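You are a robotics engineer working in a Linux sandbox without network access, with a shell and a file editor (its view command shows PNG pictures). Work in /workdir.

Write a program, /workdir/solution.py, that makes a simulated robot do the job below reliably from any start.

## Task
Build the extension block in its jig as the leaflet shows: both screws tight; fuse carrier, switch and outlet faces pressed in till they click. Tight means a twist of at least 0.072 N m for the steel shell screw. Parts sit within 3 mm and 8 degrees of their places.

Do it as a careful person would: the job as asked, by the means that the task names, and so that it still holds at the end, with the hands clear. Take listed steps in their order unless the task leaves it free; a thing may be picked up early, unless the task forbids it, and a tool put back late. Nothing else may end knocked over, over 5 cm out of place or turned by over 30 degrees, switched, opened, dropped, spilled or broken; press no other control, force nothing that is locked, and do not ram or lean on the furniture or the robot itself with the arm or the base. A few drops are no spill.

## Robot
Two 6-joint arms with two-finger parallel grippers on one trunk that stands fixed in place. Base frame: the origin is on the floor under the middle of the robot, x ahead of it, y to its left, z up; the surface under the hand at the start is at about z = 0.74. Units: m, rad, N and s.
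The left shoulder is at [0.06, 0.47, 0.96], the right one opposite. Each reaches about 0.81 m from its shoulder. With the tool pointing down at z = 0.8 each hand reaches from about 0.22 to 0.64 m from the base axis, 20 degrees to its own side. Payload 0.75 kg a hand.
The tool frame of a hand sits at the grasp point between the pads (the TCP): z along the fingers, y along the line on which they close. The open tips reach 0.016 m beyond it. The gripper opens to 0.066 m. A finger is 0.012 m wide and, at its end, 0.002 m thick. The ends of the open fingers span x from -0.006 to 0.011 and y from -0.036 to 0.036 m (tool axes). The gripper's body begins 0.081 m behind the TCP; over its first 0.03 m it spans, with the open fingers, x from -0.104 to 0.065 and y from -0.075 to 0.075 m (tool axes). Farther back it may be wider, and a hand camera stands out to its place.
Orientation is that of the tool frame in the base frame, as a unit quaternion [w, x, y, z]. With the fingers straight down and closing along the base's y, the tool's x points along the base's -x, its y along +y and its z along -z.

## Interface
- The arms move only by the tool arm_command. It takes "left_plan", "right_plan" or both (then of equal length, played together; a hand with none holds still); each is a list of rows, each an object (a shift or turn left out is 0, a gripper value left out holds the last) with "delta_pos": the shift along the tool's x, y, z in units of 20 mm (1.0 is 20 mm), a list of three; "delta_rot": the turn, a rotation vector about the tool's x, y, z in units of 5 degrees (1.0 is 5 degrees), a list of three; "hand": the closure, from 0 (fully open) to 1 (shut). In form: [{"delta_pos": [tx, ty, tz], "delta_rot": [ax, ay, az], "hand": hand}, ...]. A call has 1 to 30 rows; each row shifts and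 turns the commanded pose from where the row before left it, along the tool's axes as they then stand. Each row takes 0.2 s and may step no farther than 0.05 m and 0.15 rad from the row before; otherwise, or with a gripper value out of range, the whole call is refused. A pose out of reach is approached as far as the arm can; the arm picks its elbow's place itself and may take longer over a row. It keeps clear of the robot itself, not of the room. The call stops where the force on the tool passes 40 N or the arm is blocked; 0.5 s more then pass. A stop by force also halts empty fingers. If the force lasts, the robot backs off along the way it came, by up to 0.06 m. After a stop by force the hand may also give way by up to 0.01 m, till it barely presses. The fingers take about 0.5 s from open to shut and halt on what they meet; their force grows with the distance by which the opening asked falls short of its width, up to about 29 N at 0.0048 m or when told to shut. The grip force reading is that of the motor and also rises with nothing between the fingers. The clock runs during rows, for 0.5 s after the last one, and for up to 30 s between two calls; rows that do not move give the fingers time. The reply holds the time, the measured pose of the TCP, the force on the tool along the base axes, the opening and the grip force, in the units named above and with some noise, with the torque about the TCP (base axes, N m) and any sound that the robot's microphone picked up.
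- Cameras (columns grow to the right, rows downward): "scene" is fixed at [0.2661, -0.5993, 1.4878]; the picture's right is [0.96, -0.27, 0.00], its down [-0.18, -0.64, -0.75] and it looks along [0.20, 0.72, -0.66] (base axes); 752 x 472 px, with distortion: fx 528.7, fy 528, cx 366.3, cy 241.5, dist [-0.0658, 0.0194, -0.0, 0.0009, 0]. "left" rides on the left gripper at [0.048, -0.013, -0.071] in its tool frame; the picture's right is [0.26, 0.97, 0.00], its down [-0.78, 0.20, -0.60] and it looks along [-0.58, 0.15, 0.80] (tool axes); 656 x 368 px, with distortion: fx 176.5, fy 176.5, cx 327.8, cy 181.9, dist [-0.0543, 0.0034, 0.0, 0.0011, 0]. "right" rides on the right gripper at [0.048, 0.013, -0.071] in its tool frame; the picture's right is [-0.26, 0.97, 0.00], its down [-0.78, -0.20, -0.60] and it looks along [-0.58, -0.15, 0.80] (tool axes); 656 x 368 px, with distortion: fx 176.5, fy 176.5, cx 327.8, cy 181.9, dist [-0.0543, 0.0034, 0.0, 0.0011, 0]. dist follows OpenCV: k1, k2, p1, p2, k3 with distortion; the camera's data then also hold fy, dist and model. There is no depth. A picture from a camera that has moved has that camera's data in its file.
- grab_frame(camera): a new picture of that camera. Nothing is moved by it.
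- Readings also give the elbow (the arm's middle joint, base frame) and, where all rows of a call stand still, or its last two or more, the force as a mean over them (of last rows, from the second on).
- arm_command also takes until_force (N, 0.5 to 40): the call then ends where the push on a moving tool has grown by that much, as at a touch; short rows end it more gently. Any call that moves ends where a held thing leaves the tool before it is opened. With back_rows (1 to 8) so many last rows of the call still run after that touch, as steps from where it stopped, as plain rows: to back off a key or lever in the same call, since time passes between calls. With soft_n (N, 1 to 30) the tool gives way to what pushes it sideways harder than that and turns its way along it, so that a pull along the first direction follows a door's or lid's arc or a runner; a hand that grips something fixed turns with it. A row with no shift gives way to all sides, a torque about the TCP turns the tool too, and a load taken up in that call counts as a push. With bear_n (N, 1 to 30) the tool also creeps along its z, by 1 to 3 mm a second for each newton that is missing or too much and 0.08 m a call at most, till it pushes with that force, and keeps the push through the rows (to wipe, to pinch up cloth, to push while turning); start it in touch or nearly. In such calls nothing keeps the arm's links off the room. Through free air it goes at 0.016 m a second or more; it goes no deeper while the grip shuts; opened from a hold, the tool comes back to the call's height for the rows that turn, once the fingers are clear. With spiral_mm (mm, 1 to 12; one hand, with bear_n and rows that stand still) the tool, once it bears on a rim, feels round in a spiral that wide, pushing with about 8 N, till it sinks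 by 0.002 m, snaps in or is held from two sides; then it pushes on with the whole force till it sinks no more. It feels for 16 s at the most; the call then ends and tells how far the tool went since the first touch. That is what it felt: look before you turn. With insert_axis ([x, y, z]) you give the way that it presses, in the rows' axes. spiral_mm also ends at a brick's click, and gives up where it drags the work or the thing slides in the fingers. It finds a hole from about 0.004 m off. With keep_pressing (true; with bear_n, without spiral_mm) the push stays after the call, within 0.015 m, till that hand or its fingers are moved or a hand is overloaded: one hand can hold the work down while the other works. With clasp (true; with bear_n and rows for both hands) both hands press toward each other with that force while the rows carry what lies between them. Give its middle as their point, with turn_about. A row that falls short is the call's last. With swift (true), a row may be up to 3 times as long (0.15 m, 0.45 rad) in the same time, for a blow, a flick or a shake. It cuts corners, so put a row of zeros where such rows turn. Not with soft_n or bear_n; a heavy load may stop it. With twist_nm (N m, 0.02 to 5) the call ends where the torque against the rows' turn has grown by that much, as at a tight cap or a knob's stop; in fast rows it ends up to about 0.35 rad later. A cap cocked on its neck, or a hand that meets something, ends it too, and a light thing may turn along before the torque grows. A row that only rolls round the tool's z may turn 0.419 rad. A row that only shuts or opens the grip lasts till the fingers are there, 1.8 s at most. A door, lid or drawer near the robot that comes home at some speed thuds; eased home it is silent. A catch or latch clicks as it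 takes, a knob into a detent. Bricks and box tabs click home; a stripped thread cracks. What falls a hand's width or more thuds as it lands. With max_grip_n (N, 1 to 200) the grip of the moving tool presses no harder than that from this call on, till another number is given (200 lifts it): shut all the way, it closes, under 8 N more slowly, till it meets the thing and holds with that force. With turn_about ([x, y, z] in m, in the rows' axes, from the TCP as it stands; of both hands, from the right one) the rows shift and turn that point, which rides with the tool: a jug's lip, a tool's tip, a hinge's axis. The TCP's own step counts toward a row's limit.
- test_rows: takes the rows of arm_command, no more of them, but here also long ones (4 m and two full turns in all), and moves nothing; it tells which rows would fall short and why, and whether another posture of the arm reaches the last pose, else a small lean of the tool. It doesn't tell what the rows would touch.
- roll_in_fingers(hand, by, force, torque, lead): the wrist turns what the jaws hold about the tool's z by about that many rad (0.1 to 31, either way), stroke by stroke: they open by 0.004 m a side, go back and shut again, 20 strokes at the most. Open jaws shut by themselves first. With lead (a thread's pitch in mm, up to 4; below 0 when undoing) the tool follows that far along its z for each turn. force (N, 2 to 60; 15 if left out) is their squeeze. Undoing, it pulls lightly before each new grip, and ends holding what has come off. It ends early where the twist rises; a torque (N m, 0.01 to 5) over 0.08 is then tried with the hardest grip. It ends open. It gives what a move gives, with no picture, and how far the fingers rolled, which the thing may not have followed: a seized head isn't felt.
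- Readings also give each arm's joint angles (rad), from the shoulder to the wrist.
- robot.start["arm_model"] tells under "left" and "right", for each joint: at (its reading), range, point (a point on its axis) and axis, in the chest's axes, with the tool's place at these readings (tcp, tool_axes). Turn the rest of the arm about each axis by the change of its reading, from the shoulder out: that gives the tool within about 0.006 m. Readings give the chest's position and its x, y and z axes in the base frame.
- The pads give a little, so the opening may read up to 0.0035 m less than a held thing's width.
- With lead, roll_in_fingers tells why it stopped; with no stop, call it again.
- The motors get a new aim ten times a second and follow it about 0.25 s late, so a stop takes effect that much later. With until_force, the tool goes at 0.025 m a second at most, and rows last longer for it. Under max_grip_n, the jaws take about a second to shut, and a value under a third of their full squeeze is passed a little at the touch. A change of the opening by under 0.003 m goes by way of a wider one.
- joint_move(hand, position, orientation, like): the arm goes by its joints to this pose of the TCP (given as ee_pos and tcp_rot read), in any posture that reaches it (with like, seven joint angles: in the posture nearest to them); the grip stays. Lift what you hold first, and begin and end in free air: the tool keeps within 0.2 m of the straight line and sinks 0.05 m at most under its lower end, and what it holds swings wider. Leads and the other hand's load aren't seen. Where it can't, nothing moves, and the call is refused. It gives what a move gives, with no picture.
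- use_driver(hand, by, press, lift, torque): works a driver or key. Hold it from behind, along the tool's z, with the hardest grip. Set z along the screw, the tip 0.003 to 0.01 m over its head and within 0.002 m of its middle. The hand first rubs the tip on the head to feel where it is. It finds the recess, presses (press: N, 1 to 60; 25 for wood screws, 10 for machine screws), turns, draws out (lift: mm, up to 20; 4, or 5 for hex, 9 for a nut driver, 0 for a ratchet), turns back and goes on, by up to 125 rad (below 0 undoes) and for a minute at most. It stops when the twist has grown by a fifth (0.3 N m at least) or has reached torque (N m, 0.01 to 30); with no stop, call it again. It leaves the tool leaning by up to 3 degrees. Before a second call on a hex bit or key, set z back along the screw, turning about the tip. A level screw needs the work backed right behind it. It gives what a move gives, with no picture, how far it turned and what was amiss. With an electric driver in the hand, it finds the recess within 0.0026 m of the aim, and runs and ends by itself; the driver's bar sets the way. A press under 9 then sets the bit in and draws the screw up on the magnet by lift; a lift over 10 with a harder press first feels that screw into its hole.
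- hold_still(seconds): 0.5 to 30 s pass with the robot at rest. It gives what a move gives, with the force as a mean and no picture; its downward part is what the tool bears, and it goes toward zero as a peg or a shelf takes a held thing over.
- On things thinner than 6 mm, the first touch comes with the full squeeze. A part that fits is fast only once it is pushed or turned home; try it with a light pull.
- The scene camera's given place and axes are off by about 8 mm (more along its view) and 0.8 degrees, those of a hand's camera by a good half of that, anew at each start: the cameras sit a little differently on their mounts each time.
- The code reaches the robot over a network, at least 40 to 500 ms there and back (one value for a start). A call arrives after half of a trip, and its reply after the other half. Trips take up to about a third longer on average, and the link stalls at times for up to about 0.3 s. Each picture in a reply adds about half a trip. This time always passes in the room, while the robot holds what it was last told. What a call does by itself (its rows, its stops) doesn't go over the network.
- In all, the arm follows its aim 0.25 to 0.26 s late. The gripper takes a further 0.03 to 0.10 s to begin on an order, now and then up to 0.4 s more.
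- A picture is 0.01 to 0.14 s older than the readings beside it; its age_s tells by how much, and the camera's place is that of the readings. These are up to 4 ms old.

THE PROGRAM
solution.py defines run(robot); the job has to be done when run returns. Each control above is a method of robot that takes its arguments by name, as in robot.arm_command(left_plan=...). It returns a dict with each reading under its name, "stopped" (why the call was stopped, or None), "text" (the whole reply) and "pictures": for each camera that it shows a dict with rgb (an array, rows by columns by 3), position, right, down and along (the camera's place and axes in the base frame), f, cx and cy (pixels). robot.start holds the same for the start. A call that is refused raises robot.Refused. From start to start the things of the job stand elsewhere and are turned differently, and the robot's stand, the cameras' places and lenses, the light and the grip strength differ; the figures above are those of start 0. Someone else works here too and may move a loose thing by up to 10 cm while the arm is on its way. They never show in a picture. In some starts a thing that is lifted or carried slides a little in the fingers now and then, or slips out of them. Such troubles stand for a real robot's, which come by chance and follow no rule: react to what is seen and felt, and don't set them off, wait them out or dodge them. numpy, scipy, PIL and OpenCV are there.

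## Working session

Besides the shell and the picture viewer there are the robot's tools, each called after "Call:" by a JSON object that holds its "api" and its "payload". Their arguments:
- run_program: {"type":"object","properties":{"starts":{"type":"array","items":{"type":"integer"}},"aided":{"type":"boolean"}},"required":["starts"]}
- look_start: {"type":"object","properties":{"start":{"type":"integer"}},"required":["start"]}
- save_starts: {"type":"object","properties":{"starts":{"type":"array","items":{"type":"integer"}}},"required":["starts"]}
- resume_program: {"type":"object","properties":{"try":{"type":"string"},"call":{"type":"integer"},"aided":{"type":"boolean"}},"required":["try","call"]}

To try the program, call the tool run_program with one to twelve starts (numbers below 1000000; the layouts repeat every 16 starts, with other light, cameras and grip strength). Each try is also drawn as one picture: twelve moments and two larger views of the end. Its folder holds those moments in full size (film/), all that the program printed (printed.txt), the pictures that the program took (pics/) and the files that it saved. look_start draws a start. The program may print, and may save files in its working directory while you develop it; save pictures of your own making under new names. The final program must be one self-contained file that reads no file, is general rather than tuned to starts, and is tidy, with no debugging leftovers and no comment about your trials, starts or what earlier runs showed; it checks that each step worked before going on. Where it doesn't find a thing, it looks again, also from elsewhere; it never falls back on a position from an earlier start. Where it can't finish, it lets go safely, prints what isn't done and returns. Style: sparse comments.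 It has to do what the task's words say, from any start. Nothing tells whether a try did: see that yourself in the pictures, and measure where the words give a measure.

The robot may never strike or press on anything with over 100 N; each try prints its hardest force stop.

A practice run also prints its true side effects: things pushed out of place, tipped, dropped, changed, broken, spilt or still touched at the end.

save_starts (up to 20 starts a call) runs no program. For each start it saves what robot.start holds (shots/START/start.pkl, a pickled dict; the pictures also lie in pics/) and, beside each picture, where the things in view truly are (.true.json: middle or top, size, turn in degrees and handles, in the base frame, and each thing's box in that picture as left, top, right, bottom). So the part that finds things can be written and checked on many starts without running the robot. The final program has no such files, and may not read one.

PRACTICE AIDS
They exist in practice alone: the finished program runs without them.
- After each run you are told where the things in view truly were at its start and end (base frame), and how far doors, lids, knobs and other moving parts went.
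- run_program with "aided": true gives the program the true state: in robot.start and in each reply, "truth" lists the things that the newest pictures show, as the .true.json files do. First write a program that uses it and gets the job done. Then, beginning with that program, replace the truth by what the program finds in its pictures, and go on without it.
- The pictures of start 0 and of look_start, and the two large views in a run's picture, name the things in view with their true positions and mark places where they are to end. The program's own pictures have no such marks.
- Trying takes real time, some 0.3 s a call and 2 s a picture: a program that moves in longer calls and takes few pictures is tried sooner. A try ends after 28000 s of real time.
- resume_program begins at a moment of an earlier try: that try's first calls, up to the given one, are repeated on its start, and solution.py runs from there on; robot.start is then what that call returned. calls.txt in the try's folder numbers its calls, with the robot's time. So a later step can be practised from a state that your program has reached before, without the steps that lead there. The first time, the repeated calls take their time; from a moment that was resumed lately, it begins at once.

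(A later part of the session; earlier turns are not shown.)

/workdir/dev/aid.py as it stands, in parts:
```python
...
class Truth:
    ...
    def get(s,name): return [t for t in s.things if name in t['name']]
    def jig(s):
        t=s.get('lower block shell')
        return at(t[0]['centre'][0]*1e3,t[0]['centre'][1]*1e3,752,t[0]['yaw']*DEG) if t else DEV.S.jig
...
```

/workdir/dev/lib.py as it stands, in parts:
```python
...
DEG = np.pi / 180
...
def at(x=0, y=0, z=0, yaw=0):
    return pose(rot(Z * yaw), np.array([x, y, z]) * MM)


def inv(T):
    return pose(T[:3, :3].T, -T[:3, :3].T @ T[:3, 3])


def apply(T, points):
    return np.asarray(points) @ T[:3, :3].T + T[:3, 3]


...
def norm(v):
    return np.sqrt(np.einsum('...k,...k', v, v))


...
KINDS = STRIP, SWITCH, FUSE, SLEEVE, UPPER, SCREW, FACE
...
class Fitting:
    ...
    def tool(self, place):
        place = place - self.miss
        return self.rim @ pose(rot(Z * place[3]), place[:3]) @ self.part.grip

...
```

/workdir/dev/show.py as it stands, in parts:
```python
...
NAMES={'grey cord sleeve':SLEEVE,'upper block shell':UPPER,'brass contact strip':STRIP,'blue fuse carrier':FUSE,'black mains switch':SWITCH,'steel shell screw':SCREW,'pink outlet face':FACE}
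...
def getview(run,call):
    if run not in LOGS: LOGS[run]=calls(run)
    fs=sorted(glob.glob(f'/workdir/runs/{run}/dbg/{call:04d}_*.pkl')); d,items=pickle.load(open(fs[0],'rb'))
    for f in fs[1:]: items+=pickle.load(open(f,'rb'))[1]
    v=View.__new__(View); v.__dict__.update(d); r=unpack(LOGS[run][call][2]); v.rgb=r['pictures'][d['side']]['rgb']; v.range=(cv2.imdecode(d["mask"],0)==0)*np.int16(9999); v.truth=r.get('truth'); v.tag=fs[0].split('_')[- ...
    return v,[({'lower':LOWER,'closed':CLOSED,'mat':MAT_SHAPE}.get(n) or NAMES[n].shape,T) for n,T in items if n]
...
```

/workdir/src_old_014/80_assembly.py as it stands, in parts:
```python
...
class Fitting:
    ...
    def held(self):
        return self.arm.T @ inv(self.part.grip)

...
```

```bash
cd /workdir/dev; cat dry.py | cut -c1-240; grep -n -i "fuse" ../runs/015_start5/log.txt | cut -c1-220 | head -20
```

```text
import os; os.environ['OMP_NUM_THREADS']='1'
import sys; sys.path.insert(0,'/workdir'); sys.path.insert(0,'/workdir/dev')
import traceback, solution, pickle, json, numpy as np
from solution import *
from scipy.spatial.transform import Rotation as Ro
NM={'grey cord sleeve':SLEEVE,'upper block shell':UPPER,'brass contact strip':STRIP,'blue fuse carrier':FUSE,'black mains switch':SWITCH,'steel shell screw':SCREW,'pink outlet face':FACE}
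def truth(n):
    import glob
    from rec import calls
    T=[t for c in('scene','left','right') for t in json.load(open(f'/workdir/shots/{n}/pics/000_{c}.true.json'))['things']]
    f=f'/workdir/dev/data/truth{n}.json'
    if os.path.exists(f): T=json.load(open(f))
    return list({(t['name'],tuple(t['centre'])):t for t in T}.values())
def frame_local(name):
    f=sys._getframe(1)
    while f and name not in f.f_locals: f=f.f_back
    return f and f.f_locals[name]
class Fake:
    Refused=KeyError
    def __init__(s,n):
        s.start=pickle.load(open(f'/workdir/shots/{n}/start.pkl','rb')); s.t=0; s.n=0; s.p=0; s.start['truth']=truth(n)
        s.T={h:quaternion_pose(s.start[h+'_ee_pos'],s.start[h+'_tcp_rot']) for h in SHOULDER}; s.w={h:.066 for h in SHOULDER}
        s.M={h:inv(s.T[h])@camera_pose(s.start['pictures'][h]) for h in SHOULDER}; s.S=None
    def reply(s,text='',raw=None):
        r=dict(s.start,pictures={},stopped=None,time=s.t,text='chest axes'+text); s.n+=1
        for h,T in s.T.items():
            if s.S and h!=raw: a=s.S.arms[h]; T=forward(h,inverse(h,T)-a.friction(a.goal)-a.lag)
            r[h+'_ee_pos']=T[:3,3].tolist(); r[h+'_tcp_rot']=np.roll(Ro.from_matrix(T[:3,:3]).as_quat(),1).tolist(); r[h+'_gripper_width']=s.w[h]
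        return r
    def arm_command(s,**k):
        for h in SHOULDER:
            for r in k.get(h+'_plan',[]):
                assert norm(r['delta_pos'])*.02<=.05 and norm(r['delta_rot'])*5*DEG<=.15
                s.T[h]=s.T[h]@pose(rot(np.array(r['delta_rot'])*5*DEG),np.array(r['delta_pos'])*.02); s.t+=.2
                if 'hand' in r: s.w[h]=.066*(1-r['hand'])
                if r.get('hand')==1 and sys._getframe(1).f_code.co_name: s.w[h]=getattr(frame_local('plan'),'width',0)-.001
        s.t+=.5; return s.reply('\nheard: snap' if any(f.name in('press','push','press_home') for f in traceback.extract_stack()) else '')
    def grab_frame(s,camera):
        r=s.reply(); s.p+=1; p=dict(s.start['pictures'][camera])
        if camera!='scene': C=quaternion_pose(r[camera+'_ee_pos'],r[camera+'_tcp_rot'])@s.M[camera]; p.update(position=C[:3,3].tolist(),right=C[:3,0].tolist(),down=C[:3,1].tolist(),along=C[:3,2].tolist())
        r['pictures']={camera:p}; return r
    def joint_move(s,hand,position,orientation,like=None): s.T[hand]=quaternion_pose(position,orientation); return s.reply(raw=hand)
    def hold_still(s,seconds): return s.reply()
    def roll_in_fingers(s,**k): return s.reply('\nthe twist at the wrist rose')
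def fake_scan(S):
    f.S=S; T=f.start['truth']; t=([t for t in T if t['name']=='extension block work board']+[dict(centre=[.505,.045],yaw=-90)])[0]
    S.jig=S.home=at(t['centre'][0]*1e3,t['centre'][1]*1e3,752,t['yaw']*DEG)@at(0,45)
    for a in S.arms.values():
        a.view(); S.go(a,inverse(a.side,PARKED[a.side]))
        for _ in S.tour_half(a): S.views.append(a.look())
def fake_detect(S,kind,views,others,count,*a):
    out=[]
    for t in f.start['truth']:
        if NM.get(t['name']) is kind:
            R=rot(Z*t['yaw']*DEG)@rot((Y if kind is SCREW else X)*t['tilt']*DEG); out.append(Record(T=pose(R,t['centre']-R@kind.middle),worth=1.1 if t['tilt']<3 else .9,flat=True,score=.7,colour=.5))
    return out
def fake_identify(S,kind,views,spot,loose=False):
    p=min([p for p in S.parts if p.kind is kind],key=lambda p:norm(p.centre-spot)); return Record(T=p.T,worth=1,flat=True,score=.7,colour=.5)
real_fit=solution.fit
def fake_fit(shapes,T,*a,**k): r=real_fit(shapes,T,*a,**k); r.T=T; r.score=.75; return r
if __name__=='__main__':
    Survey.scan=fake_scan; Finder.detect=fake_detect; Finder.identify=fake_identify; solution.fit=fake_fit; solution.find_mat=lambda v:Record(T=f.S.jig,score=.7); solution.agreement=lambda *a:(.5,.5); Handling.check_hold=lambda *a:None
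    solution.edge_match=lambda shape,T,views,shifts,*a:-norm(shifts)
    if hasattr(solution,'Lab') and hasattr(solution.Lab,'tz'): solution.Lab.tz=lambda s,arm:(0,0)
    if hasattr(solution,'dry_patch'): solution.dry_patch()
    os.chdir("/tmp"); f=Fake(int(sys.argv[1]))
    if hasattr(solution,"resumed"):
        real=solution.resumed
        def resumed(robot,cls,first,state):
            d=pickle.load(open(state,"rb")); f.T={h:v["read_pose"] for h,v in d["arms"].items()}; f.S=real(robot,cls,first,state); return f.S
        solution.resumed=resumed
    solution.run(f); print('time',f.t,'calls',f.n,'pics',f.p)
189:[199 1507s c13] plan fuse carrier 2.83
191:[199 1507s c14] pick fuse carrier right cost 0.37 0.03 tilt 7.5 q [ 1.065  0.587  1.715 -0.11   0.939 -0.678]
193:[203 1514s c14]   refit fuse carrier 1.14 0.49 0.87 [ 0.3  0.3 -0.1 -0.3  0.   5.5] err [ 0.  0. -0.] tilt 0/0 yaw -167/-167.0
197:[212 1531s c15]   held fuse carrier [0.46 0.44 0.27 0.16] [-0.8  0.5  0.8  2.1 -3.7  0.1] tilt 0.47 0
198:[215 1536s c15] set down fuse carrier [135.  -45.   -0.2] [ 0.3  1.1 -1.4  4.7  3.7 -5.3] 1
200:[218 1542s c15] plan fuse carrier 0.89
201:[218 1542s c15] pick fuse carrier right cost 0.89 0.62 tilt 15.0 q [ 0.957  0.882  1.138 -0.157  1.338 -0.576]
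203:[223 1552s c15]   refit fuse carrier 1.17 0.51 0.87 [ -0.2   0.3   0.1   0.2  -0.2 -15.7] err [ 1.  0. -0.] tilt 0/0 yaw -91/-91.0
207:[234 1575s c16]   held fuse carrier [0.28 0.25 0.53 0.54] [-1.1  0.1  7.9  0.3  5.8  0.7] tilt 0.39 4
218:[245 1602s c16] TROUBLE the fuse carrier found no rim
220:[251 1619s c17]   held fuse carrier [0.35 0.37 0.4  0.03] [-2.2  0.1  4.4  0.1 -8.8 -0. ] tilt 0.32 4
221:[254 1624s c17] set down fuse carrier [135.  -45.   -0.2] [0.2 0.9 0.8 4.5 2.9 0. ] 4
223:[257 1629s c17] plan fuse carrier 0.89
224:[257 1629s c17] pick fuse carrier right cost 0.89 0.62 tilt 15.0 q [ 0.957  0.881  1.139 -0.157  1.337 -0.576]
226:[261 1632s c17]   refit fuse carrier 0.6 0.15 0.43 [  -1.3    5.1   -0.1    1.    -0.1 -210.4] err [ -1. -14.   9.] tilt 0/90 yaw -102/-179.0
227:[261 1632s c17] TROUBLE the fuse carrier is not where it was
```

```bash
cd /workdir/dev; cat > h7.py <<'E'
from show import *
KN={k.name:k for k in KINDS}
def heldcases(runs):
    for run in runs:
        for f in sorted(glob.glob(f'/workdir/runs/{run}/dbg/*_held.pkl')):
            c=int(os.path.basename(f)[:4]); v,items=getview(run,c)
            if not v.held or not v.truth: continue
            kind=KN[v.held[0]]; T=v.tool@inv(v.held[1])
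            sh=[t for t in v.truth if t['name']=='lower block shell']
            if not sh: continue
            J=at(sh[0]['centre'][0]*1e3,sh[0]['centre'][1]*1e3,752,sh[0]['yaw']*DEG); M=v.jig@inv(J)
            ts=[t for t in v.truth if NAMES.get(t['name']) is kind]
            if not ts: continue
            t=min(ts,key=lambda t:norm(apply(M,t['centre'])-apply(T,kind.middle)))
            yield run,c,v,kind,T,apply(M,t['centre']),t,[U for s,U in items if s is kind.shape][-1]
if __name__=='__main__':
    for run,c,v,kind,T,ctr,t,U in heldcases(sys.argv[1:]):
        R=v.tool[:3,:3]
        print(run[:3],c,kind.name[:6],v.side[0],'w %.1f'%(v.width*1e3),'true-prior (tool)',((ctr-apply(T,kind.middle))@R*1e3).round(1),'true-fit',((ctr-apply(U,kind.middle))@R*1e3).round(1),'tilt prior %.0f fit %.0f true'%(np.arccos(min(T[2,2],1))/DEG,np.arccos(min(U[2,2],1))/DEG),t['tilt'],'tool tilt %.0f'%(np.arccos(-R[2,2])/DEG))
E
python3 h7.py 011_start5 012_start5 014_start5 015_start5; ls ../runs
```

```text
011 291 outlet l w 37.7 true-prior (tool) [ 1.5 -0.8 -0.3] true-fit [ 1.1 -0.7 -0.4] tilt prior 1 fit 1 true 1 tool tilt 1
011 308 outlet l w 38.2 true-prior (tool) [-0.4  0.9  0.7] true-fit [ 1.   0.9 -0.2] tilt prior 0 fit 0 true 0 tool tilt 15
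011 324 switch r w 24.9 true-prior (tool) [ 0.1  0.4 -2. ] true-fit [ 1.2  0.5 -2.7] tilt prior 1 fit 3 true 4 tool tilt 8
011 444 upper  l w 54.6 true-prior (tool) [-2.4 -0.4 -1.2] true-fit [-0.9 -0.4  0.2] tilt prior 1 fit 1 true 2 tool tilt 2
011 518 screw l w 7.8 true-prior (tool) [-1.  -1.1 -2.1] true-fit [-0.9 -1.1 -2.1] tilt prior 1 fit 1 true 1 tool tilt 59
011 535 screw l w 7.7 true-prior (tool) [-2.1 -3.7  0.3] true-fit [-1.7 -3.6  0.2] tilt prior 1 fit 1 true 2 tool tilt 1
011 585 screw l w 7.7 true-prior (tool) [-0.1  0.9  1.8] true-fit [0.1 0.9 1.8] tilt prior 6 fit 5 true 6 tool tilt 6
011 633 screw l w 7.6 true-prior (tool) [1.9 0.6 3. ] true-fit [1.9 0.6 3. ] tilt prior 8 fit 8 true 3 tool tilt 8
011 673 screw l w 7.6 true-prior (tool) [ 0.9 -1.9  5.3] true-fit [ 0.6 -1.9  0.2] tilt prior 2 fit 2 true 7 tool tilt 2
011 699 screw l w 8.0 true-prior (tool) [ 0.2 -0.2 -0.1] true-fit [ 1.5 -0.3 -0.8] tilt prior 1 fit 7 true 10 tool tilt 46
011 732 screw l w 7.8 true-prior (tool) [ 0.6 -1.5 -2.2] true-fit [-0.2 -1.3 -4.3] tilt prior 7 fit 6 true 22 tool tilt 33
011 760 screw l w 7.8 true-prior (tool) [-0.4 -1.1 -4.5] true-fit [-0.5 -1.3 -4.3] tilt prior 11 fit 12 true 30 tool tilt 29
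011 787 screw l w 7.8 true-prior (tool) [ 2.2 -2.5 -3.1] true-fit [ 2.6 -2.6 -3.2] tilt prior 2 fit 1 true 20 tool tilt 38
011 821 outlet l w 38.0 true-prior (tool) [0.3 0.8 0.3] true-fit [-0.1  0.8  0.7] tilt prior 1 fit 1 true 1 tool tilt 1
011 869 outlet l w 38.0 true-prior (tool) [0.8 0.1 0.6] true-fit [0.9 0.1 1. ] tilt prior 0 fit 1 true 1 tool tilt 1
011 911 outlet l w 38.0 true-prior (tool) [ 0.2 -0.4  1.4] true-fit [ 0.1 -0.3  1.5] tilt prior 1 fit 2 true 2 tool tilt 1
011 937 outlet l w 38.0 true-prior (tool) [-1.6 -0.7  4.1] true-fit [-1.7 -0.7  0.5] tilt prior 2 fit 2 true 2 tool tilt 2
012 16 contac l w 2.8 true-prior (tool) [-2.2 -0.1  0.3] true-fit [-1.7 -0.2  0.1] tilt prior 1 fit 1 true 1 tool tilt 1
012 22 contac l w 2.7 true-prior (tool) [-0.8 -0.5 -0.4] true-fit [-0.1 -0.5 -0.5] tilt prior 1 fit 1 true 4 tool tilt 1
012 31 contac l w 3.0 true-prior (tool) [-0.9  0.1 -0.4] true-fit [-0.6 -0.1 -0.3] tilt prior 5 fit 4 true 3 tool tilt 5
012 33 contac l w 3.0 true-prior (tool) [-0.5  0.  -0.3] true-fit [-0.3  0.2 -0.4] tilt prior 4 fit 4 true 4 tool tilt 5
012 40 contac l w 3.0 true-prior (tool) [ 0.9 -0.1 -0.8] true-fit [ 0.8 -0.2 -0.8] tilt prior 1 fit 1 true 1 tool tilt 2
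012 48 contac l w 3.0 true-prior (tool) [-0.7  0.2 -0.4] true-fit [-0.6  0.2 -0.5] tilt prior 1 fit 1 true 1 tool tilt 2
012 50 contac l w 3.0 true-prior (tool) [-0.4  0.2 -1.4] true-fit [-0.5  0.3 -1.5] tilt prior 1 fit 1 true 1 tool tilt 2
012 62 contac l w 3.0 true-prior (tool) [ 0.5 -0.  -0.8] true-fit [ 0.4  0.  -0.8] tilt prior 2 fit 2 true 2 tool tilt 2
012 74 contac l w 3.0 true-prior (tool) [ 0.4  0.  -0.9] true-fit [ 0.5  0.1 -1. ] tilt prior 3 fit 2 true 3 tool tilt 3
012 81 contac l w 3.0 true-prior (tool) [ 0.4  0.4 -1.4] true-fit [ 0.3  0.2 -1.4] tilt prior 1 fit 1 true 1 tool tilt 1
012 90 contac l w 3.0 true-prior (tool) [ 0.5  0.  -1.1] true-fit [ 0.5  0.  -1.1] tilt prior 1 fit 1 true 1 tool tilt 1
012 92 contac l w 3.0 true-prior (tool) [ 0.5  0.1 -1. ] true-fit [ 0.6  0.1 -1. ] tilt prior 1 fit 1 true 1 tool tilt 1
012 98 contac l w 3.0 true-prior (tool) [ 0.3 -0.  -1.4] true-fit [ 0.3 -0.1 -1.4] tilt prior 2 fit 2 true 2 tool tilt 1
012 100 contac l w 3.0 true-prior (tool) [ 0.6 -0.1 -1.1] true-fit [ 0.3 -0.  -1. ] tilt prior 2 fit 2 true 2 tool tilt 1
012 107 contac l w 3.0 true-prior (tool) [-0.3 -0.1 -1.4] true-fit [-0.2 -0.2 -1.3] tilt prior 1 fit 1 true 1 tool tilt 3
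012 117 contac l w 3.0 true-prior (tool) [ 0.4  0.  -0.9] true-fit [-0.   0.1 -0.9] tilt prior 1 fit 1 true 1 tool tilt 2
012 124 contac l w 3.0 true-prior (tool) [ 0.2 -0.2 -1.6] true-fit [ 0.5 -0.2 -1.7] tilt prior 0 fit 0 true 1 tool tilt 3
012 134 contac l w 3.0 true-prior (tool) [ 0.5 -0.2 -2. ] true-fit [ 0.4 -0.1 -2. ] tilt prior 2 fit 2 true 2 tool tilt 2
012 145 contac l w 3.0 true-prior (tool) [ 0.3 -0.1 -1.1] true-fit [ 0.4 -0.  -1.3] tilt prior 4 fit 3 true 4 tool tilt 3
012 147 contac l w 3.0 true-prior (tool) [ 0.4  0.  -1.2] true-fit [ 0.4  0.  -1.3] tilt prior 4 fit 4 true 4 tool tilt 3
012 154 contac l w 3.0 true-prior (tool) [-0.4  0.3 -1.4] true-fit [-0.5  0.2 -1.4] tilt prior 1 fit 1 true 3 tool tilt 3
012 158 contac l w 3.0 true-prior (tool) [ 0.4  0.3 -1.4] true-fit [ 0.4  0.3 -1.3] tilt prior 0 fit 1 true 1 tool tilt 2
012 160 contac l w 3.0 true-prior (tool) [ 0.6  0.2 -2.3] true-fit [ 0.3  0.2 -2.2] tilt prior 1 fit 1 true 1 tool tilt 2
012 172 contac l w 3.0 true-prior (tool) [-0.6 -0.  -2.2] true-fit [-0.6  0.1 -2.2] tilt prior 2 fit 2 true 3 tool tilt 3
012 184 contac l w 3.0 true-prior (tool) [-0.7 -0.  -1.3] true-fit [-0.6  0.  -1.2] tilt prior 4 fit 3 true 4 tool tilt 3
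012 191 contac l w 3.0 true-prior (tool) [-0.6  0.7 -2. ] true-fit [-1.1  0.5 -1.8] tilt prior 0 fit 1 true 2 tool tilt 3
012 200 contac l w 3.0 true-prior (tool) [-0.4 -0.  -1.8] true-fit [-0.2  0.  -1.9] tilt prior 1 fit 0 true 3 tool tilt 3
012 202 contac l w 3.0 true-prior (tool) [-0.3  0.  -2.1] true-fit [-0.3  0.  -2.2] tilt prior 1 fit 0 true 3 tool tilt 3
012 213 contac l w 3.0 true-prior (tool) [-0.7  0.9 -1.4] true-fit [-0.5  1.  -1.5] tilt prior 2 fit 2 true 2 tool tilt 2
012 215 contac l w 3.0 true-prior (tool) [-0.5  1.  -2.4] true-fit [-0.6  1.  -2.3] tilt prior 2 fit 2 true 3 tool tilt 3
012 222 contac l w 3.0 true-prior (tool) [-1.1  0.2 -2. ] true-fit [-1.2  0.  -2.1] tilt prior 1 fit 1 true 2 tool tilt 4
012 232 contac l w 3.0 true-prior (tool) [-0.9 -0.9 -1.9] true-fit [-0.8 -0.9 -1.9] tilt prior 1 fit 1 true 3 tool tilt 3
012 237 contac l w 3.0 true-prior (tool) [-1.5  0.1 -1.8] true-fit [-1.6  0.1 -1.9] tilt prior 1 fit 1 true 2 tool tilt 3
012 259 switch r w 24.4 true-prior (tool) [-1.4  0.5 -1.7] true-fit [-0.6  0.2 -1.4] tilt prior 1 fit 1 true 1 tool tilt 7
012 379 switch r w 24.4 true-prior (tool) [-1.4  1.2 -1.1] true-fit [-2.2  1.1 -0.7] tilt prior 0 fit 2 true 1 tool tilt 6
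012 388 switch r w 24.4 true-prior (tool) [-1.4  0.1 -1.1] true-fit [-1.9  0.1 -1. ] tilt prior 2 fit 3 true 3 tool tilt 5
012 390 switch r w 24.4 true-prior (tool) [-2.5  0.7 -0.4] true-fit [-1.7  0.7 -0.2] tilt prior 3 fit 2 true 3 tool tilt 6
012 401 switch r w 24.8 true-prior (tool) [-1.4  0.7 -1.7] true-fit [-1.5  0.7 -1.4] tilt prior 3 fit 3 true 4 tool tilt 6
012 403 switch r w 24.8 true-prior (tool) [-1.5  0.7 -1.4] true-fit [-1.6  0.7 -1.2] tilt prior 3 fit 3 true 4 tool tilt 6
012 410 switch r w 24.8 true-prior (tool) [ 2.1 -0.1 -0.3] true-fit [ 1.9 -0.  -0.1] tilt prior 0 fit 0 true 1 tool tilt 5
012 420 switch r w 24.7 true-prior (tool) [ 2.2 -1.6 -0.2] true-fit [ 2.2 -1.6 -0.3] tilt prior 1 fit 1 true 1 tool tilt 5
012 432 switch r w 24.6 true-prior (tool) [ 2.5 -0.7 -0.7] true-fit [ 2.5 -0.8 -0.8] tilt prior 2 fit 2 true 2 tool tilt 6
012 443 switch r w 24.6 true-prior (tool) [ 3.2 -1.4 -1.3] true-fit [ 3.3 -1.4 -1.5] tilt prior 5 fit 4 true 3 tool tilt 10
012 445 switch r w 24.6 true-prior (tool) [ 3.2 -2.3 -1.4] true-fit [ 3.3 -2.3 -1.6] tilt prior 4 fit 4 true 3 tool tilt 10
012 452 switch r w 24.6 true-prior (tool) [ 2.8 -0.6 -2.3] true-fit [ 2.8 -0.6 -2.4] tilt prior 1 fit 1 true 2 tool tilt 7
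012 461 switch r w 24.6 true-prior (tool) [ 4.6 -2.2 -1.3] true-fit [ 4.6 -2.2 -1.4] tilt prior 4 fit 4 true 2 tool tilt 10
012 463 switch r w 24.6 true-prior (tool) [ 4.6 -1.2 -1.4] true-fit [ 4.6 -1.2 -1.4] tilt prior 4 fit 3 true 2 tool tilt 10
012 470 switch r w 24.6 true-prior (tool) [ 4.1 -1.8 -1. ] true-fit [ 4.1 -1.8 -1.1] tilt prior 1 fit 1 true 2 tool tilt 9
012 480 switch r w 24.6 true-prior (tool) [ 3.9 -2.4 -1.5] true-fit [ 3.7 -2.4 -1.5] tilt prior 5 fit 4 true 3 tool tilt 11
012 487 switch r w 24.6 true-prior (tool) [ 1.5  0.9 -2.4] true-fit [ 1.7  0.9 -2.4] tilt prior 1 fit 1 true 2 tool tilt 9
012 497 switch r w 24.6 true-prior (tool) [ 3.4 -1.7 -0.9] true-fit [ 3.3 -1.7 -0.9] tilt prior 2 fit 2 true 2 tool tilt 10
012 508 switch r w 24.6 true-prior (tool) [ 4.4 -2.2 -1.3] true-fit [ 5.1 -2.2 -1.7] tilt prior 5 fit 7 true 2 tool tilt 13
012 510 switch r w 24.6 true-prior (tool) [ 5.1 -2.1 -1.7] true-fit [ 5.2 -2.2 -1.9] tilt prior 7 fit 7 true 2 tool tilt 13
012 517 switch r w 25.1 true-prior (tool) [ 4.5 -0.5 -4.4] true-fit [ 3.9 -0.5 -4.1] tilt prior 1 fit 1 true 2 tool tilt 7
012 526 switch r w 24.8 true-prior (tool) [ 4.2 -1.3 -2. ] true-fit [ 4.8 -1.3 -2.3] tilt prior 5 fit 7 true 3 tool tilt 11
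012 528 switch r w 24.8 true-prior (tool) [ 4.8 -1.3 -2.3] true-fit [ 5.  -1.3 -2.4] tilt prior 7 fit 6 true 3 tool tilt 11
012 535 switch r w 24.9 true-prior (tool) [ 3.6 -1.7 -2.8] true-fit [ 3.4 -1.7 -2.6] tilt prior 1 fit 2 true 2 tool tilt 6
012 545 switch r w 24.9 true-prior (tool) [ 2.  -1.4 -0.9] true-fit [ 2.8 -1.4 -1.3] tilt prior 5 fit 3 true 2 tool tilt 9
012 557 switch r w 24.9 true-prior (tool) [ 1.4 -0.9 -3.4] true-fit [ 1.  -0.9 -3.7] tilt prior 4 fit 8 true 3 tool tilt 12
012 564 switch r w 24.9 true-prior (tool) [ 2.  -0.2 -2.6] true-fit [ 1.8 -0.2 -2.4] tilt prior 0 fit 1 true 3 tool tilt 4
012 573 switch r w 24.9 true-prior (tool) [-0.4 -0.2 -1.6] true-fit [-0.8 -0.3 -1.9] tilt prior 2 fit 1 true 0 tool tilt 5
012 575 switch r w 24.9 true-prior (tool) [-0.8 -0.3 -1.9] true-fit [-0.8 -0.2 -1.9] tilt prior 1 fit 1 true 0 tool tilt 5
012 586 switch r w 25.0 true-prior (tool) [-0.7 -0.1 -1.9] true-fit [-0.8 -0.1 -1.9] tilt prior 2 fit 2 true 1 tool tilt 6
012 588 switch r w 24.6 true-prior (tool) [-1.6 -0.  -3. ] true-fit [-1.6 -0.  -3. ] tilt prior 2 fit 2 true 1 tool tilt 6
012 595 switch r w 24.6 true-prior (tool) [ 4.3 -2.  -2.9] true-fit [ 4.3 -2.  -3. ] tilt prior 1 fit 1 true 2 tool tilt 5
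012 605 switch r w 24.3 true-prior (tool) [ 3.8 -1.5 -3.9] true-fit [ 3.8 -1.4 -3.7] tilt prior 4 fit 3 true 3 tool tilt 8
012 612 switch r w 24.3 true-prior (tool) [ 3.   2.4 -3. ] true-fit [ 3.9  2.4 -3.1] tilt prior 0 fit 4 true 2 tool tilt 6
012 622 switch r w 24.3 true-prior (tool) [ 6.  -0.6 -5.1] true-fit [ 6.1 -0.5 -5.2] tilt prior 5 fit 5 true 2 tool tilt 7
012 629 switch r w 24.8 true-prior (tool) [ 2.5  1.8 -3.9] true-fit [ 2.1  1.8 -3.3] tilt prior 0 fit 0 true 3 tool tilt 2
012 639 switch r w 24.9 true-prior (tool) [ 4.3 -0.3 -1.7] true-fit [ 4.2 -0.3 -1.3] tilt prior 2 fit 3 true 1 tool tilt 4
012 652 switch r w 24.9 true-prior (tool) [ 4.3 -1.2 -1.5] true-fit [ 4.3 -1.3 -1. ] tilt prior 3 fit 3 true 0 tool tilt 4
012 687 cord s l w 29.6 true-prior (tool) [-0.1  0.6 -1.2] true-fit [ 0.8  0.8 -0.7] tilt prior 1 fit 5 true 1 tool tilt 13
012 703 cord s r w 16.7 true-prior (tool) [ 0.5  0.1 -1.1] true-fit [ 0.9 -0.2 -1.1] tilt prior 1 fit 1 true 1 tool tilt 1
012 709 cord s r w 16.7 true-prior (tool) [ 2.4  0.5 -3.4] true-fit [ 2.2  0.2 -3.5] tilt prior 0 fit 1 true 13 tool tilt 1
012 714 cord s r w 16.7 true-prior (tool) [ 1.1  0.8 -3.6] true-fit [ 1.4  0.7 -4. ] tilt prior 1 fit 2 true 12 tool tilt 1
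012 716 cord s r w 16.7 true-prior (tool) [ 1.8  0.8 -4.2] true-fit [ 1.8  0.9 -4.3] tilt prior 2 fit 2 true 12 tool tilt 1
012 727 cord s r w 16.7 true-prior (tool) [ 2.7  1.4 -5. ] true-fit [ 2.7  1.3 -5. ] tilt prior 3 fit 3 true 13 tool tilt 3
012 729 cord s r w 16.7 true-prior (tool) [ 2.5  1.5 -4.3] true-fit [ 2.4  1.6 -4.2] tilt prior 3 fit 3 true 13 tool tilt 4
012 736 cord s r w 16.7 true-prior (tool) [ 2.5  0.1 -5. ] true-fit [ 2.7  0.  -5.3] tilt prior 0 fit 1 true 13 tool tilt 1
012 746 cord s r w 16.6 true-prior (tool) [ 2.3 -0.2 -4.5] true-fit [ 2.3 -0.1 -4.5] tilt prior 2 fit 2 true 14 tool tilt 3
012 753 cord s r w 16.6 true-prior (tool) [ 2.2 -0.  -5.7] true-fit [ 2.2 -0.1 -5.7] tilt prior 0 fit 0 true 13 tool tilt 1
012 763 cord s r w 16.6 true-prior (tool) [ 1.4 -0.1 -4.6] true-fit [ 1.5 -0.  -4.7] tilt prior 1 fit 2 true 12 tool tilt 0
012 774 cord s r w 16.6 true-prior (tool) [ 1.5 -0.1 -4.5] true-fit [ 1.6 -0.2 -4.6] tilt prior 2 fit 3 true 12 tool tilt 1
012 776 cord s r w 16.6 true-prior (tool) [ 1.7 -0.2 -4.7] true-fit [ 1.7 -0.1 -4.7] tilt prior 3 fit 3 true 12 tool tilt 1
012 783 cord s r w 16.6 true-prior (tool) [ 1.8 -1.2 -5.2] true-fit [ 1.6 -1.3 -5. ] tilt prior 0 fit 1 true 14 tool tilt 2
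012 792 cord s r w 16.6 true-prior (tool) [ 2.1 -1.1 -4.4] true-fit [ 2.  -1.1 -4.2] tilt prior 1 fit 1 true 14 tool tilt 2
012 794 cord s r w 16.6 true-prior (tool) [ 1.6 -1.  -4.5] true-fit [ 1.5 -0.9 -4.4] tilt prior 1 fit 2 true 14 tool tilt 2
012 806 cord s r w 16.6 true-prior (tool) [ 1.8 -1.  -4.1] true-fit [ 2.  -1.1 -4.3] tilt prior 2 fit 2 true 14 tool tilt 2
012 813 cord s r w 16.6 true-prior (tool) [ 2.3 -1.  -5.2] true-fit [ 2.3 -1.  -5.1] tilt prior 0 fit 1 true 12 tool tilt 0
012 823 cord s r w 16.6 true-prior (tool) [ 1.6 -1.  -4.5] true-fit [ 1.7 -0.9 -4.6] tilt prior 1 fit 1 true 12 tool tilt 0
012 834 cord s r w 16.6 true-prior (tool) [ 2.5 -0.  -4.2] true-fit [ 2.5 -0.  -4.3] tilt prior 1 fit 2 true 12 tool tilt 1
012 836 cord s r w 16.6 true-prior (tool) [ 1.8  0.  -4.6] true-fit [ 1.8  0.  -4.6] tilt prior 2 fit 2 true 12 tool tilt 1
012 847 cord s r w 16.6 true-prior (tool) [ 1.7 -0.3 -5.2] true-fit [ 1.7 -0.4 -5.1] tilt prior 2 fit 2 true 13 tool tilt 3
012 849 cord s r w 16.6 true-prior (tool) [ 2.1 -0.4 -4.3] true-fit [ 2.  -0.4 -4.2] tilt prior 2 fit 2 true 13 tool tilt 3
012 861 cord s r w 16.6 true-prior (tool) [ 2.  -0.6 -5. ] true-fit [ 1.9 -0.6 -4.9] tilt prior 3 fit 3 true 13 tool tilt 4
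012 868 cord s r w 16.6 true-prior (tool) [ 1.5 -0.8 -4.7] true-fit [ 1.3 -0.9 -4.5] tilt prior 0 fit 1 true 13 tool tilt 1
012 878 cord s r w 16.6 true-prior (tool) [ 2.1  0.9 -4.1] true-fit [ 2.2  1.  -4.1] tilt prior 1 fit 1 true 13 tool tilt 1
012 889 cord s r w 16.6 true-prior (tool) [ 1.8  0.8 -3.9] true-fit [ 1.9  0.8 -4.1] tilt prior 1 fit 1 true 13 tool tilt 2
012 891 cord s r w 16.6 true-prior (tool) [ 2.3  0.9 -4.2] true-fit [ 2.2  0.9 -4.2] tilt prior 1 fit 1 true 12 tool tilt 2
012 902 cord s r w 16.6 true-prior (tool) [ 2.7  1.4 -4.8] true-fit [ 2.8  1.4 -4.9] tilt prior 4 fit 4 true 14 tool tilt 4
012 904 cord s r w 16.6 true-prior (tool) [ 2.3  1.3 -5. ] true-fit [ 2.2  1.3 -4.9] tilt prior 4 fit 4 true 14 tool tilt 4
012 911 cord s r w 16.6 true-prior (tool) [ 1.5 -1.8 -5. ] true-fit [ 1.6 -1.8 -5.1] tilt prior 1 fit 0 true 13 tool tilt 1
012 921 cord s r w 16.6 true-prior (tool) [ 2.1  1.2 -4.4] true-fit [ 2.   1.3 -4.4] tilt prior 0 fit 0 true 13 tool tilt 1
012 926 cord s r w 16.6 true-prior (tool) [ 2.4  1.1 -5.1] true-fit [ 2.4  1.1 -5. ] tilt prior 1 fit 0 true 14 tool tilt 1
012 946 contac l w 3.0 true-prior (tool) [-2.1  0.1  3.9] true-fit [-1.6  0.5  3.4] tilt prior 1 fit 2 true 1 tool tilt 1
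012 952 contac l w 3.0 true-prior (tool) [-2.5 -0.1  3.1] true-fit [-1.7 -0.1  3. ] tilt prior 0 fit 1 true 1 tool tilt 1
012 961 contac l w 2.9 true-prior (tool) [-1.8  0.1  3.3] true-fit [-1.5 -0.3  3.2] tilt prior 5 fit 5 true 2 tool tilt 5
012 963 contac l w 2.9 true-prior (tool) [-1.6 -0.4  3.2] true-fit [-1.6 -0.5  3.1] tilt prior 5 fit 4 true 2 tool tilt 5
012 970 contac l w 2.9 true-prior (tool) [-2.4 -1.1  2.3] true-fit [-2.3 -0.8  2.2] tilt prior 1 fit 1 true 0 tool tilt 2
012 979 contac l w 3.2 true-prior (tool) [-2.  -0.   2.7] true-fit [-2.  -0.4  2.7] tilt prior 4 fit 4 true 2 tool tilt 5
012 981 contac l w 2.7 true-prior (tool) [-2.1 -1.   2.7] true-fit [-2.1 -0.9  2.7] tilt prior 4 fit 4 true 4 tool tilt 5
012 988 contac l w 2.6 true-prior (tool) [-1.6 -0.4  2.6] true-fit [-1.5 -0.4  2.6] tilt prior 1 fit 1 true 1 tool tilt 3
012 998 contac l w 3.0 true-prior (tool) [-1.8  1.   2.3] true-fit [-1.8  0.9  2.4] tilt prior 7 fit 6 true 6 tool tilt 7
012 1005 contac l w 2.7 true-prior (tool) [-1.8  0.2  1.6] true-fit [-1.8  0.4  1.6] tilt prior 0 fit 0 true 2 tool tilt 3
012 1015 contac l w 2.8 true-prior (tool) [-0.7  0.6  2.4] true-fit [-0.8  0.5  2.5] tilt prior 6 fit 6 true 6 tool tilt 7
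012 1022 contac l w 2.8 true-prior (tool) [-2.  -0.2  2.5] true-fit [-1.8 -0.2  2.6] tilt prior 1 fit 1 true 0 tool tilt 1
012 1031 contac l w 2.9 true-prior (tool) [-1.   0.7  2.2] true-fit [-1.2  0.6  2.3] tilt prior 8 fit 7 true 6 tool tilt 8
012 1033 contac l w 2.8 true-prior (tool) [-1.2  1.2  2.3] true-fit [-1.3  1.3  2.4] tilt prior 7 fit 7 true 7 tool tilt 8
012 1040 contac l w 2.8 true-prior (tool) [-1.2 -0.5  2.2] true-fit [-1.2 -0.5  2.2] tilt prior 2 fit 1 true 1 tool tilt 1
012 1049 contac l w 2.9 true-prior (tool) [-1.2  1.4  2.3] true-fit [-1.2  1.2  2.4] tilt prior 3 fit 3 true 2 tool tilt 4
012 1051 contac l w 3.0 true-prior (tool) [-0.7  0.9  2.4] true-fit [-0.8  0.9  2.4] tilt prior 3 fit 3 true 3 tool tilt 4
012 1058 contac l w 2.9 true-prior (tool) [-0.8  0.6  1.9] true-fit [-0.8  0.7  1.9] tilt prior 1 fit 1 true 0 tool tilt 1
012 1068 contac l w 2.8 true-prior (tool) [-1.2  0.6  2.2] true-fit [-1.2  0.6  2.2] tilt prior 5 fit 5 true 5 tool tilt 6
012 1073 contac l w 2.8 true-prior (tool) [-0.7  0.6  1.9] true-fit [-0.6  0.5  2. ] tilt prior 5 fit 5 true 5 tool tilt 6
014 17 contac l w 2.7 true-prior (tool) [-1.   0.6  0.5] true-fit [-0.9  0.7  0.3] tilt prior 0 fit 1 true 1 tool tilt 0
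014 21 contac l w 2.7 true-prior (tool) [-2.   0.4  0.1] true-fit [-1.2  0.4 -0.1] tilt prior 0 fit 0 true 0 tool tilt 1
014 31 contac l w 2.7 true-prior (tool) [0.1 0.4 0. ] true-fit [ 0.2  0.3 -0.1] tilt prior 1 fit 1 true 1 tool tilt 1
014 38 contac l w 2.7 true-prior (tool) [-0.4  0.6 -0.7] true-fit [-0.4  0.6 -1. ] tilt prior 0 fit 1 true 1 tool tilt 1
014 49 contac l w 2.7 true-prior (tool) [ 0.2  0.3 -0.5] true-fit [ 0.4  0.3 -0.6] tilt prior 2 fit 2 true 2 tool tilt 3
014 55 contac l w 2.7 true-prior (tool) [ 0.2 -0.1 -1.3] true-fit [ 0.3 -0.1 -1.4] tilt prior 0 fit 1 true 0 tool tilt 2
014 65 contac l w 2.7 true-prior (tool) [-0.7  0.3 -0.7] true-fit [-0.7  0.4 -0.9] tilt prior 1 fit 1 true 2 tool tilt 3
014 69 contac l w 2.7 true-prior (tool) [-0.3  0.7 -0.9] true-fit [-0.4  0.6 -0.9] tilt prior 2 fit 2 true 2 tool tilt 4
014 89 contac l w 2.9 true-prior (tool) [ 0.2  0.4 -0.1] true-fit [ 0.3  0.4 -0.1] tilt prior 0 fit 0 true 0 tool tilt 0
014 93 contac l w 2.9 true-prior (tool) [ 0.1  0.6 -0.1] true-fit [ 0.1  0.6 -0.1] tilt prior 0 fit 0 true 0 tool tilt 0
014 116 contac l w 2.9 true-prior (tool) [-2.1  0.3  0. ] true-fit [-2.   0.3  0. ] tilt prior 1 fit 1 true 1 tool tilt 1
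014 120 contac l w 2.9 true-prior (tool) [-1.4  0.7 -0. ] true-fit [-1.2  0.5  0.1] tilt prior 1 fit 1 true 1 tool tilt 2
014 143 switch r w 25.0 true-prior (tool) [ 0.1  0.6 -0.6] true-fit [ 0.1  0.2 -1.3] tilt prior 0 fit 8 true 1 tool tilt 7
014 147 switch r w 25.0 true-prior (tool) [ 0.2  0.5 -1.6] true-fit [-1.4  0.5 -1.8] tilt prior 1 fit 6 true 8 tool tilt 1
014 179 switch r w 25.0 true-prior (tool) [-3.3  0.6 -0.4] true-fit [-4.2  0.6 -0.3] tilt prior 6 fit 8 true 10 tool tilt 4
014 186 switch r w 25.0 true-prior (tool) [-4.  -0.6  0.1] true-fit [-4.  -0.6  0.9] tilt prior 1 fit 2 true 18 tool tilt 11
014 197 switch r w 25.0 true-prior (tool) [-4.6 -0.2  1.3] true-fit [-5.1 -0.2  2. ] tilt prior 4 fit 4 true 19 tool tilt 12
014 204 switch r w 25.0 true-prior (tool) [-5.7 -0.   2.3] true-fit [-5.8 -0.1  2.6] tilt prior 1 fit 1 true 16 tool tilt 10
014 220 switch r w 25.0 true-prior (tool) [-0.2  1.3 -5.4] true-fit [-1.4  1.3 -7.6] tilt prior 7 fit 10 true 12 tool tilt 6
014 226 switch r w 25.0 true-prior (tool) [-2.   1.7 -7.7] true-fit [-2.1  1.7 -7.6] tilt prior 1 fit 2 true 21 tool tilt 14
014 237 switch r w 25.0 true-prior (tool) [-0.8  1.8 -9.3] true-fit [-1.7  1.8 -9.1] tilt prior 8 fit 11 true 14 tool tilt 7
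014 243 switch r w 25.0 true-prior (tool) [-1.5  1.7 -8.3] true-fit [-1.1  1.7 -8.2] tilt prior 2 fit 1 true 22 tool tilt 16
014 267 switch r w 25.0 true-prior (tool) [-2.6  2.5 -8.6] true-fit [-3.1  2.4 -8.7] tilt prior 15 fit 10 true 11 tool tilt 5
014 273 switch r w 25.0 true-prior (tool) [-3.5  2.8 -6.8] true-fit [-5.3  3.  -6.2] tilt prior 2 fit 15 true 19 tool tilt 13
014 284 switch r w 25.0 true-prior (tool) [-6.2  2.4 -8.3] true-fit [-6.6  2.3 -7.9] tilt prior 18 fit 18 true 15 tool tilt 9
014 290 switch r w 25.0 true-prior (tool) [-6.4  2.3 -4.9] true-fit [-6.4  2.2 -4.7] tilt prior 3 fit 3 true 31 tool tilt 25
014 323 switch r w 25.0 true-prior (tool) [-35.4  -1.1  -3.1] true-fit [-35.6  -1.1  -2.5] tilt prior 29 fit 30 true 7 tool tilt 4
015 16 contac l w 2.7 true-prior (tool) [-1.6 -0.1  2.3] true-fit [-1.2  0.   1.9] tilt prior 1 fit 1 true 0 tool tilt 1
015 24 contac l w 2.7 true-prior (tool) [-2.4  0.5  1.5] true-fit [-1.6  0.8  2.5] tilt prior 1 fit 1 true 1 tool tilt 1
015 58 contac l w 2.7 true-prior (tool) [0.3 0.5 2. ] true-fit [0.2 0.6 3.5] tilt prior 1 fit 1 true 0 tool tilt 1
015 62 contac l w 2.7 true-prior (tool) [-0.6  0.9  3.1] true-fit [-0.6  0.1 -1.5] tilt prior 1 fit 1 true 1 tool tilt 0
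015 95 contac l w 2.8 true-prior (tool) [-2.2  1.2 -0.2] true-fit [-2.3  1.2 -0.3] tilt prior 0 fit 0 true 0 tool tilt 0
015 106 contac l w 2.8 true-prior (tool) [-1.4  0.4  0.4] true-fit [-2.5  0.9  4.5] tilt prior 0 fit 0 true 1 tool tilt 0
015 150 contac l w 2.8 true-prior (tool) [-3.5  0.5  4.8] true-fit [-1.2 -0.3 -0.5] tilt prior 1 fit 1 true 1 tool tilt 1
015 181 switch r w 24.7 true-prior (tool) [-0.4  1.2 -1. ] true-fit [ 0.1  0.8 -1.3] tilt prior 1 fit 0 true 0 tool tilt 7
015 186 switch r w 24.7 true-prior (tool) [ 0.5 -0.  -1.1] true-fit [ 2.7 -0.1 -5.2] tilt prior 1 fit 1 true 1 tool tilt 8
015 212 fuse c r w 10.7 true-prior (tool) [-1.1  1.  -0.6] true-fit [-0.4  0.6 -1.5] tilt prior 1 fit 0 true 0 tool tilt 7
015 234 fuse c r w 26.7 true-prior (tool) [ 1.9 -0.1  0.2] true-fit [ 3.  -0.2 -7.7] tilt prior 0 fit 0 true 4 tool tilt 15
015 251 fuse c r w 26.7 true-prior (tool) [ 3.4  1.  -7.6] true-fit [  5.7   1.  -12. ] tilt prior 0 fit 0 true 4 tool tilt 14
002_start1
003_start0
004_start14
004_start9
005_start13
005_start14
005_start2
006_start0
006_start14
006_start2
006_start9
007_start0
007_start11
007_start2
007_start3
007_start7
007_start9
008_start0
008_start1
008_start10
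008_start11
008_start2
008_start3
008_start5
008_start9
009_start1
009_start10
009_start3
009_start5
010_start14
010_start2
010_start4
010_start5
011_start12
011_start13
011_start15
011_start2
011_start5
011_start6
011_start8
012_start5
013_start5
014_start5
015_start5
```

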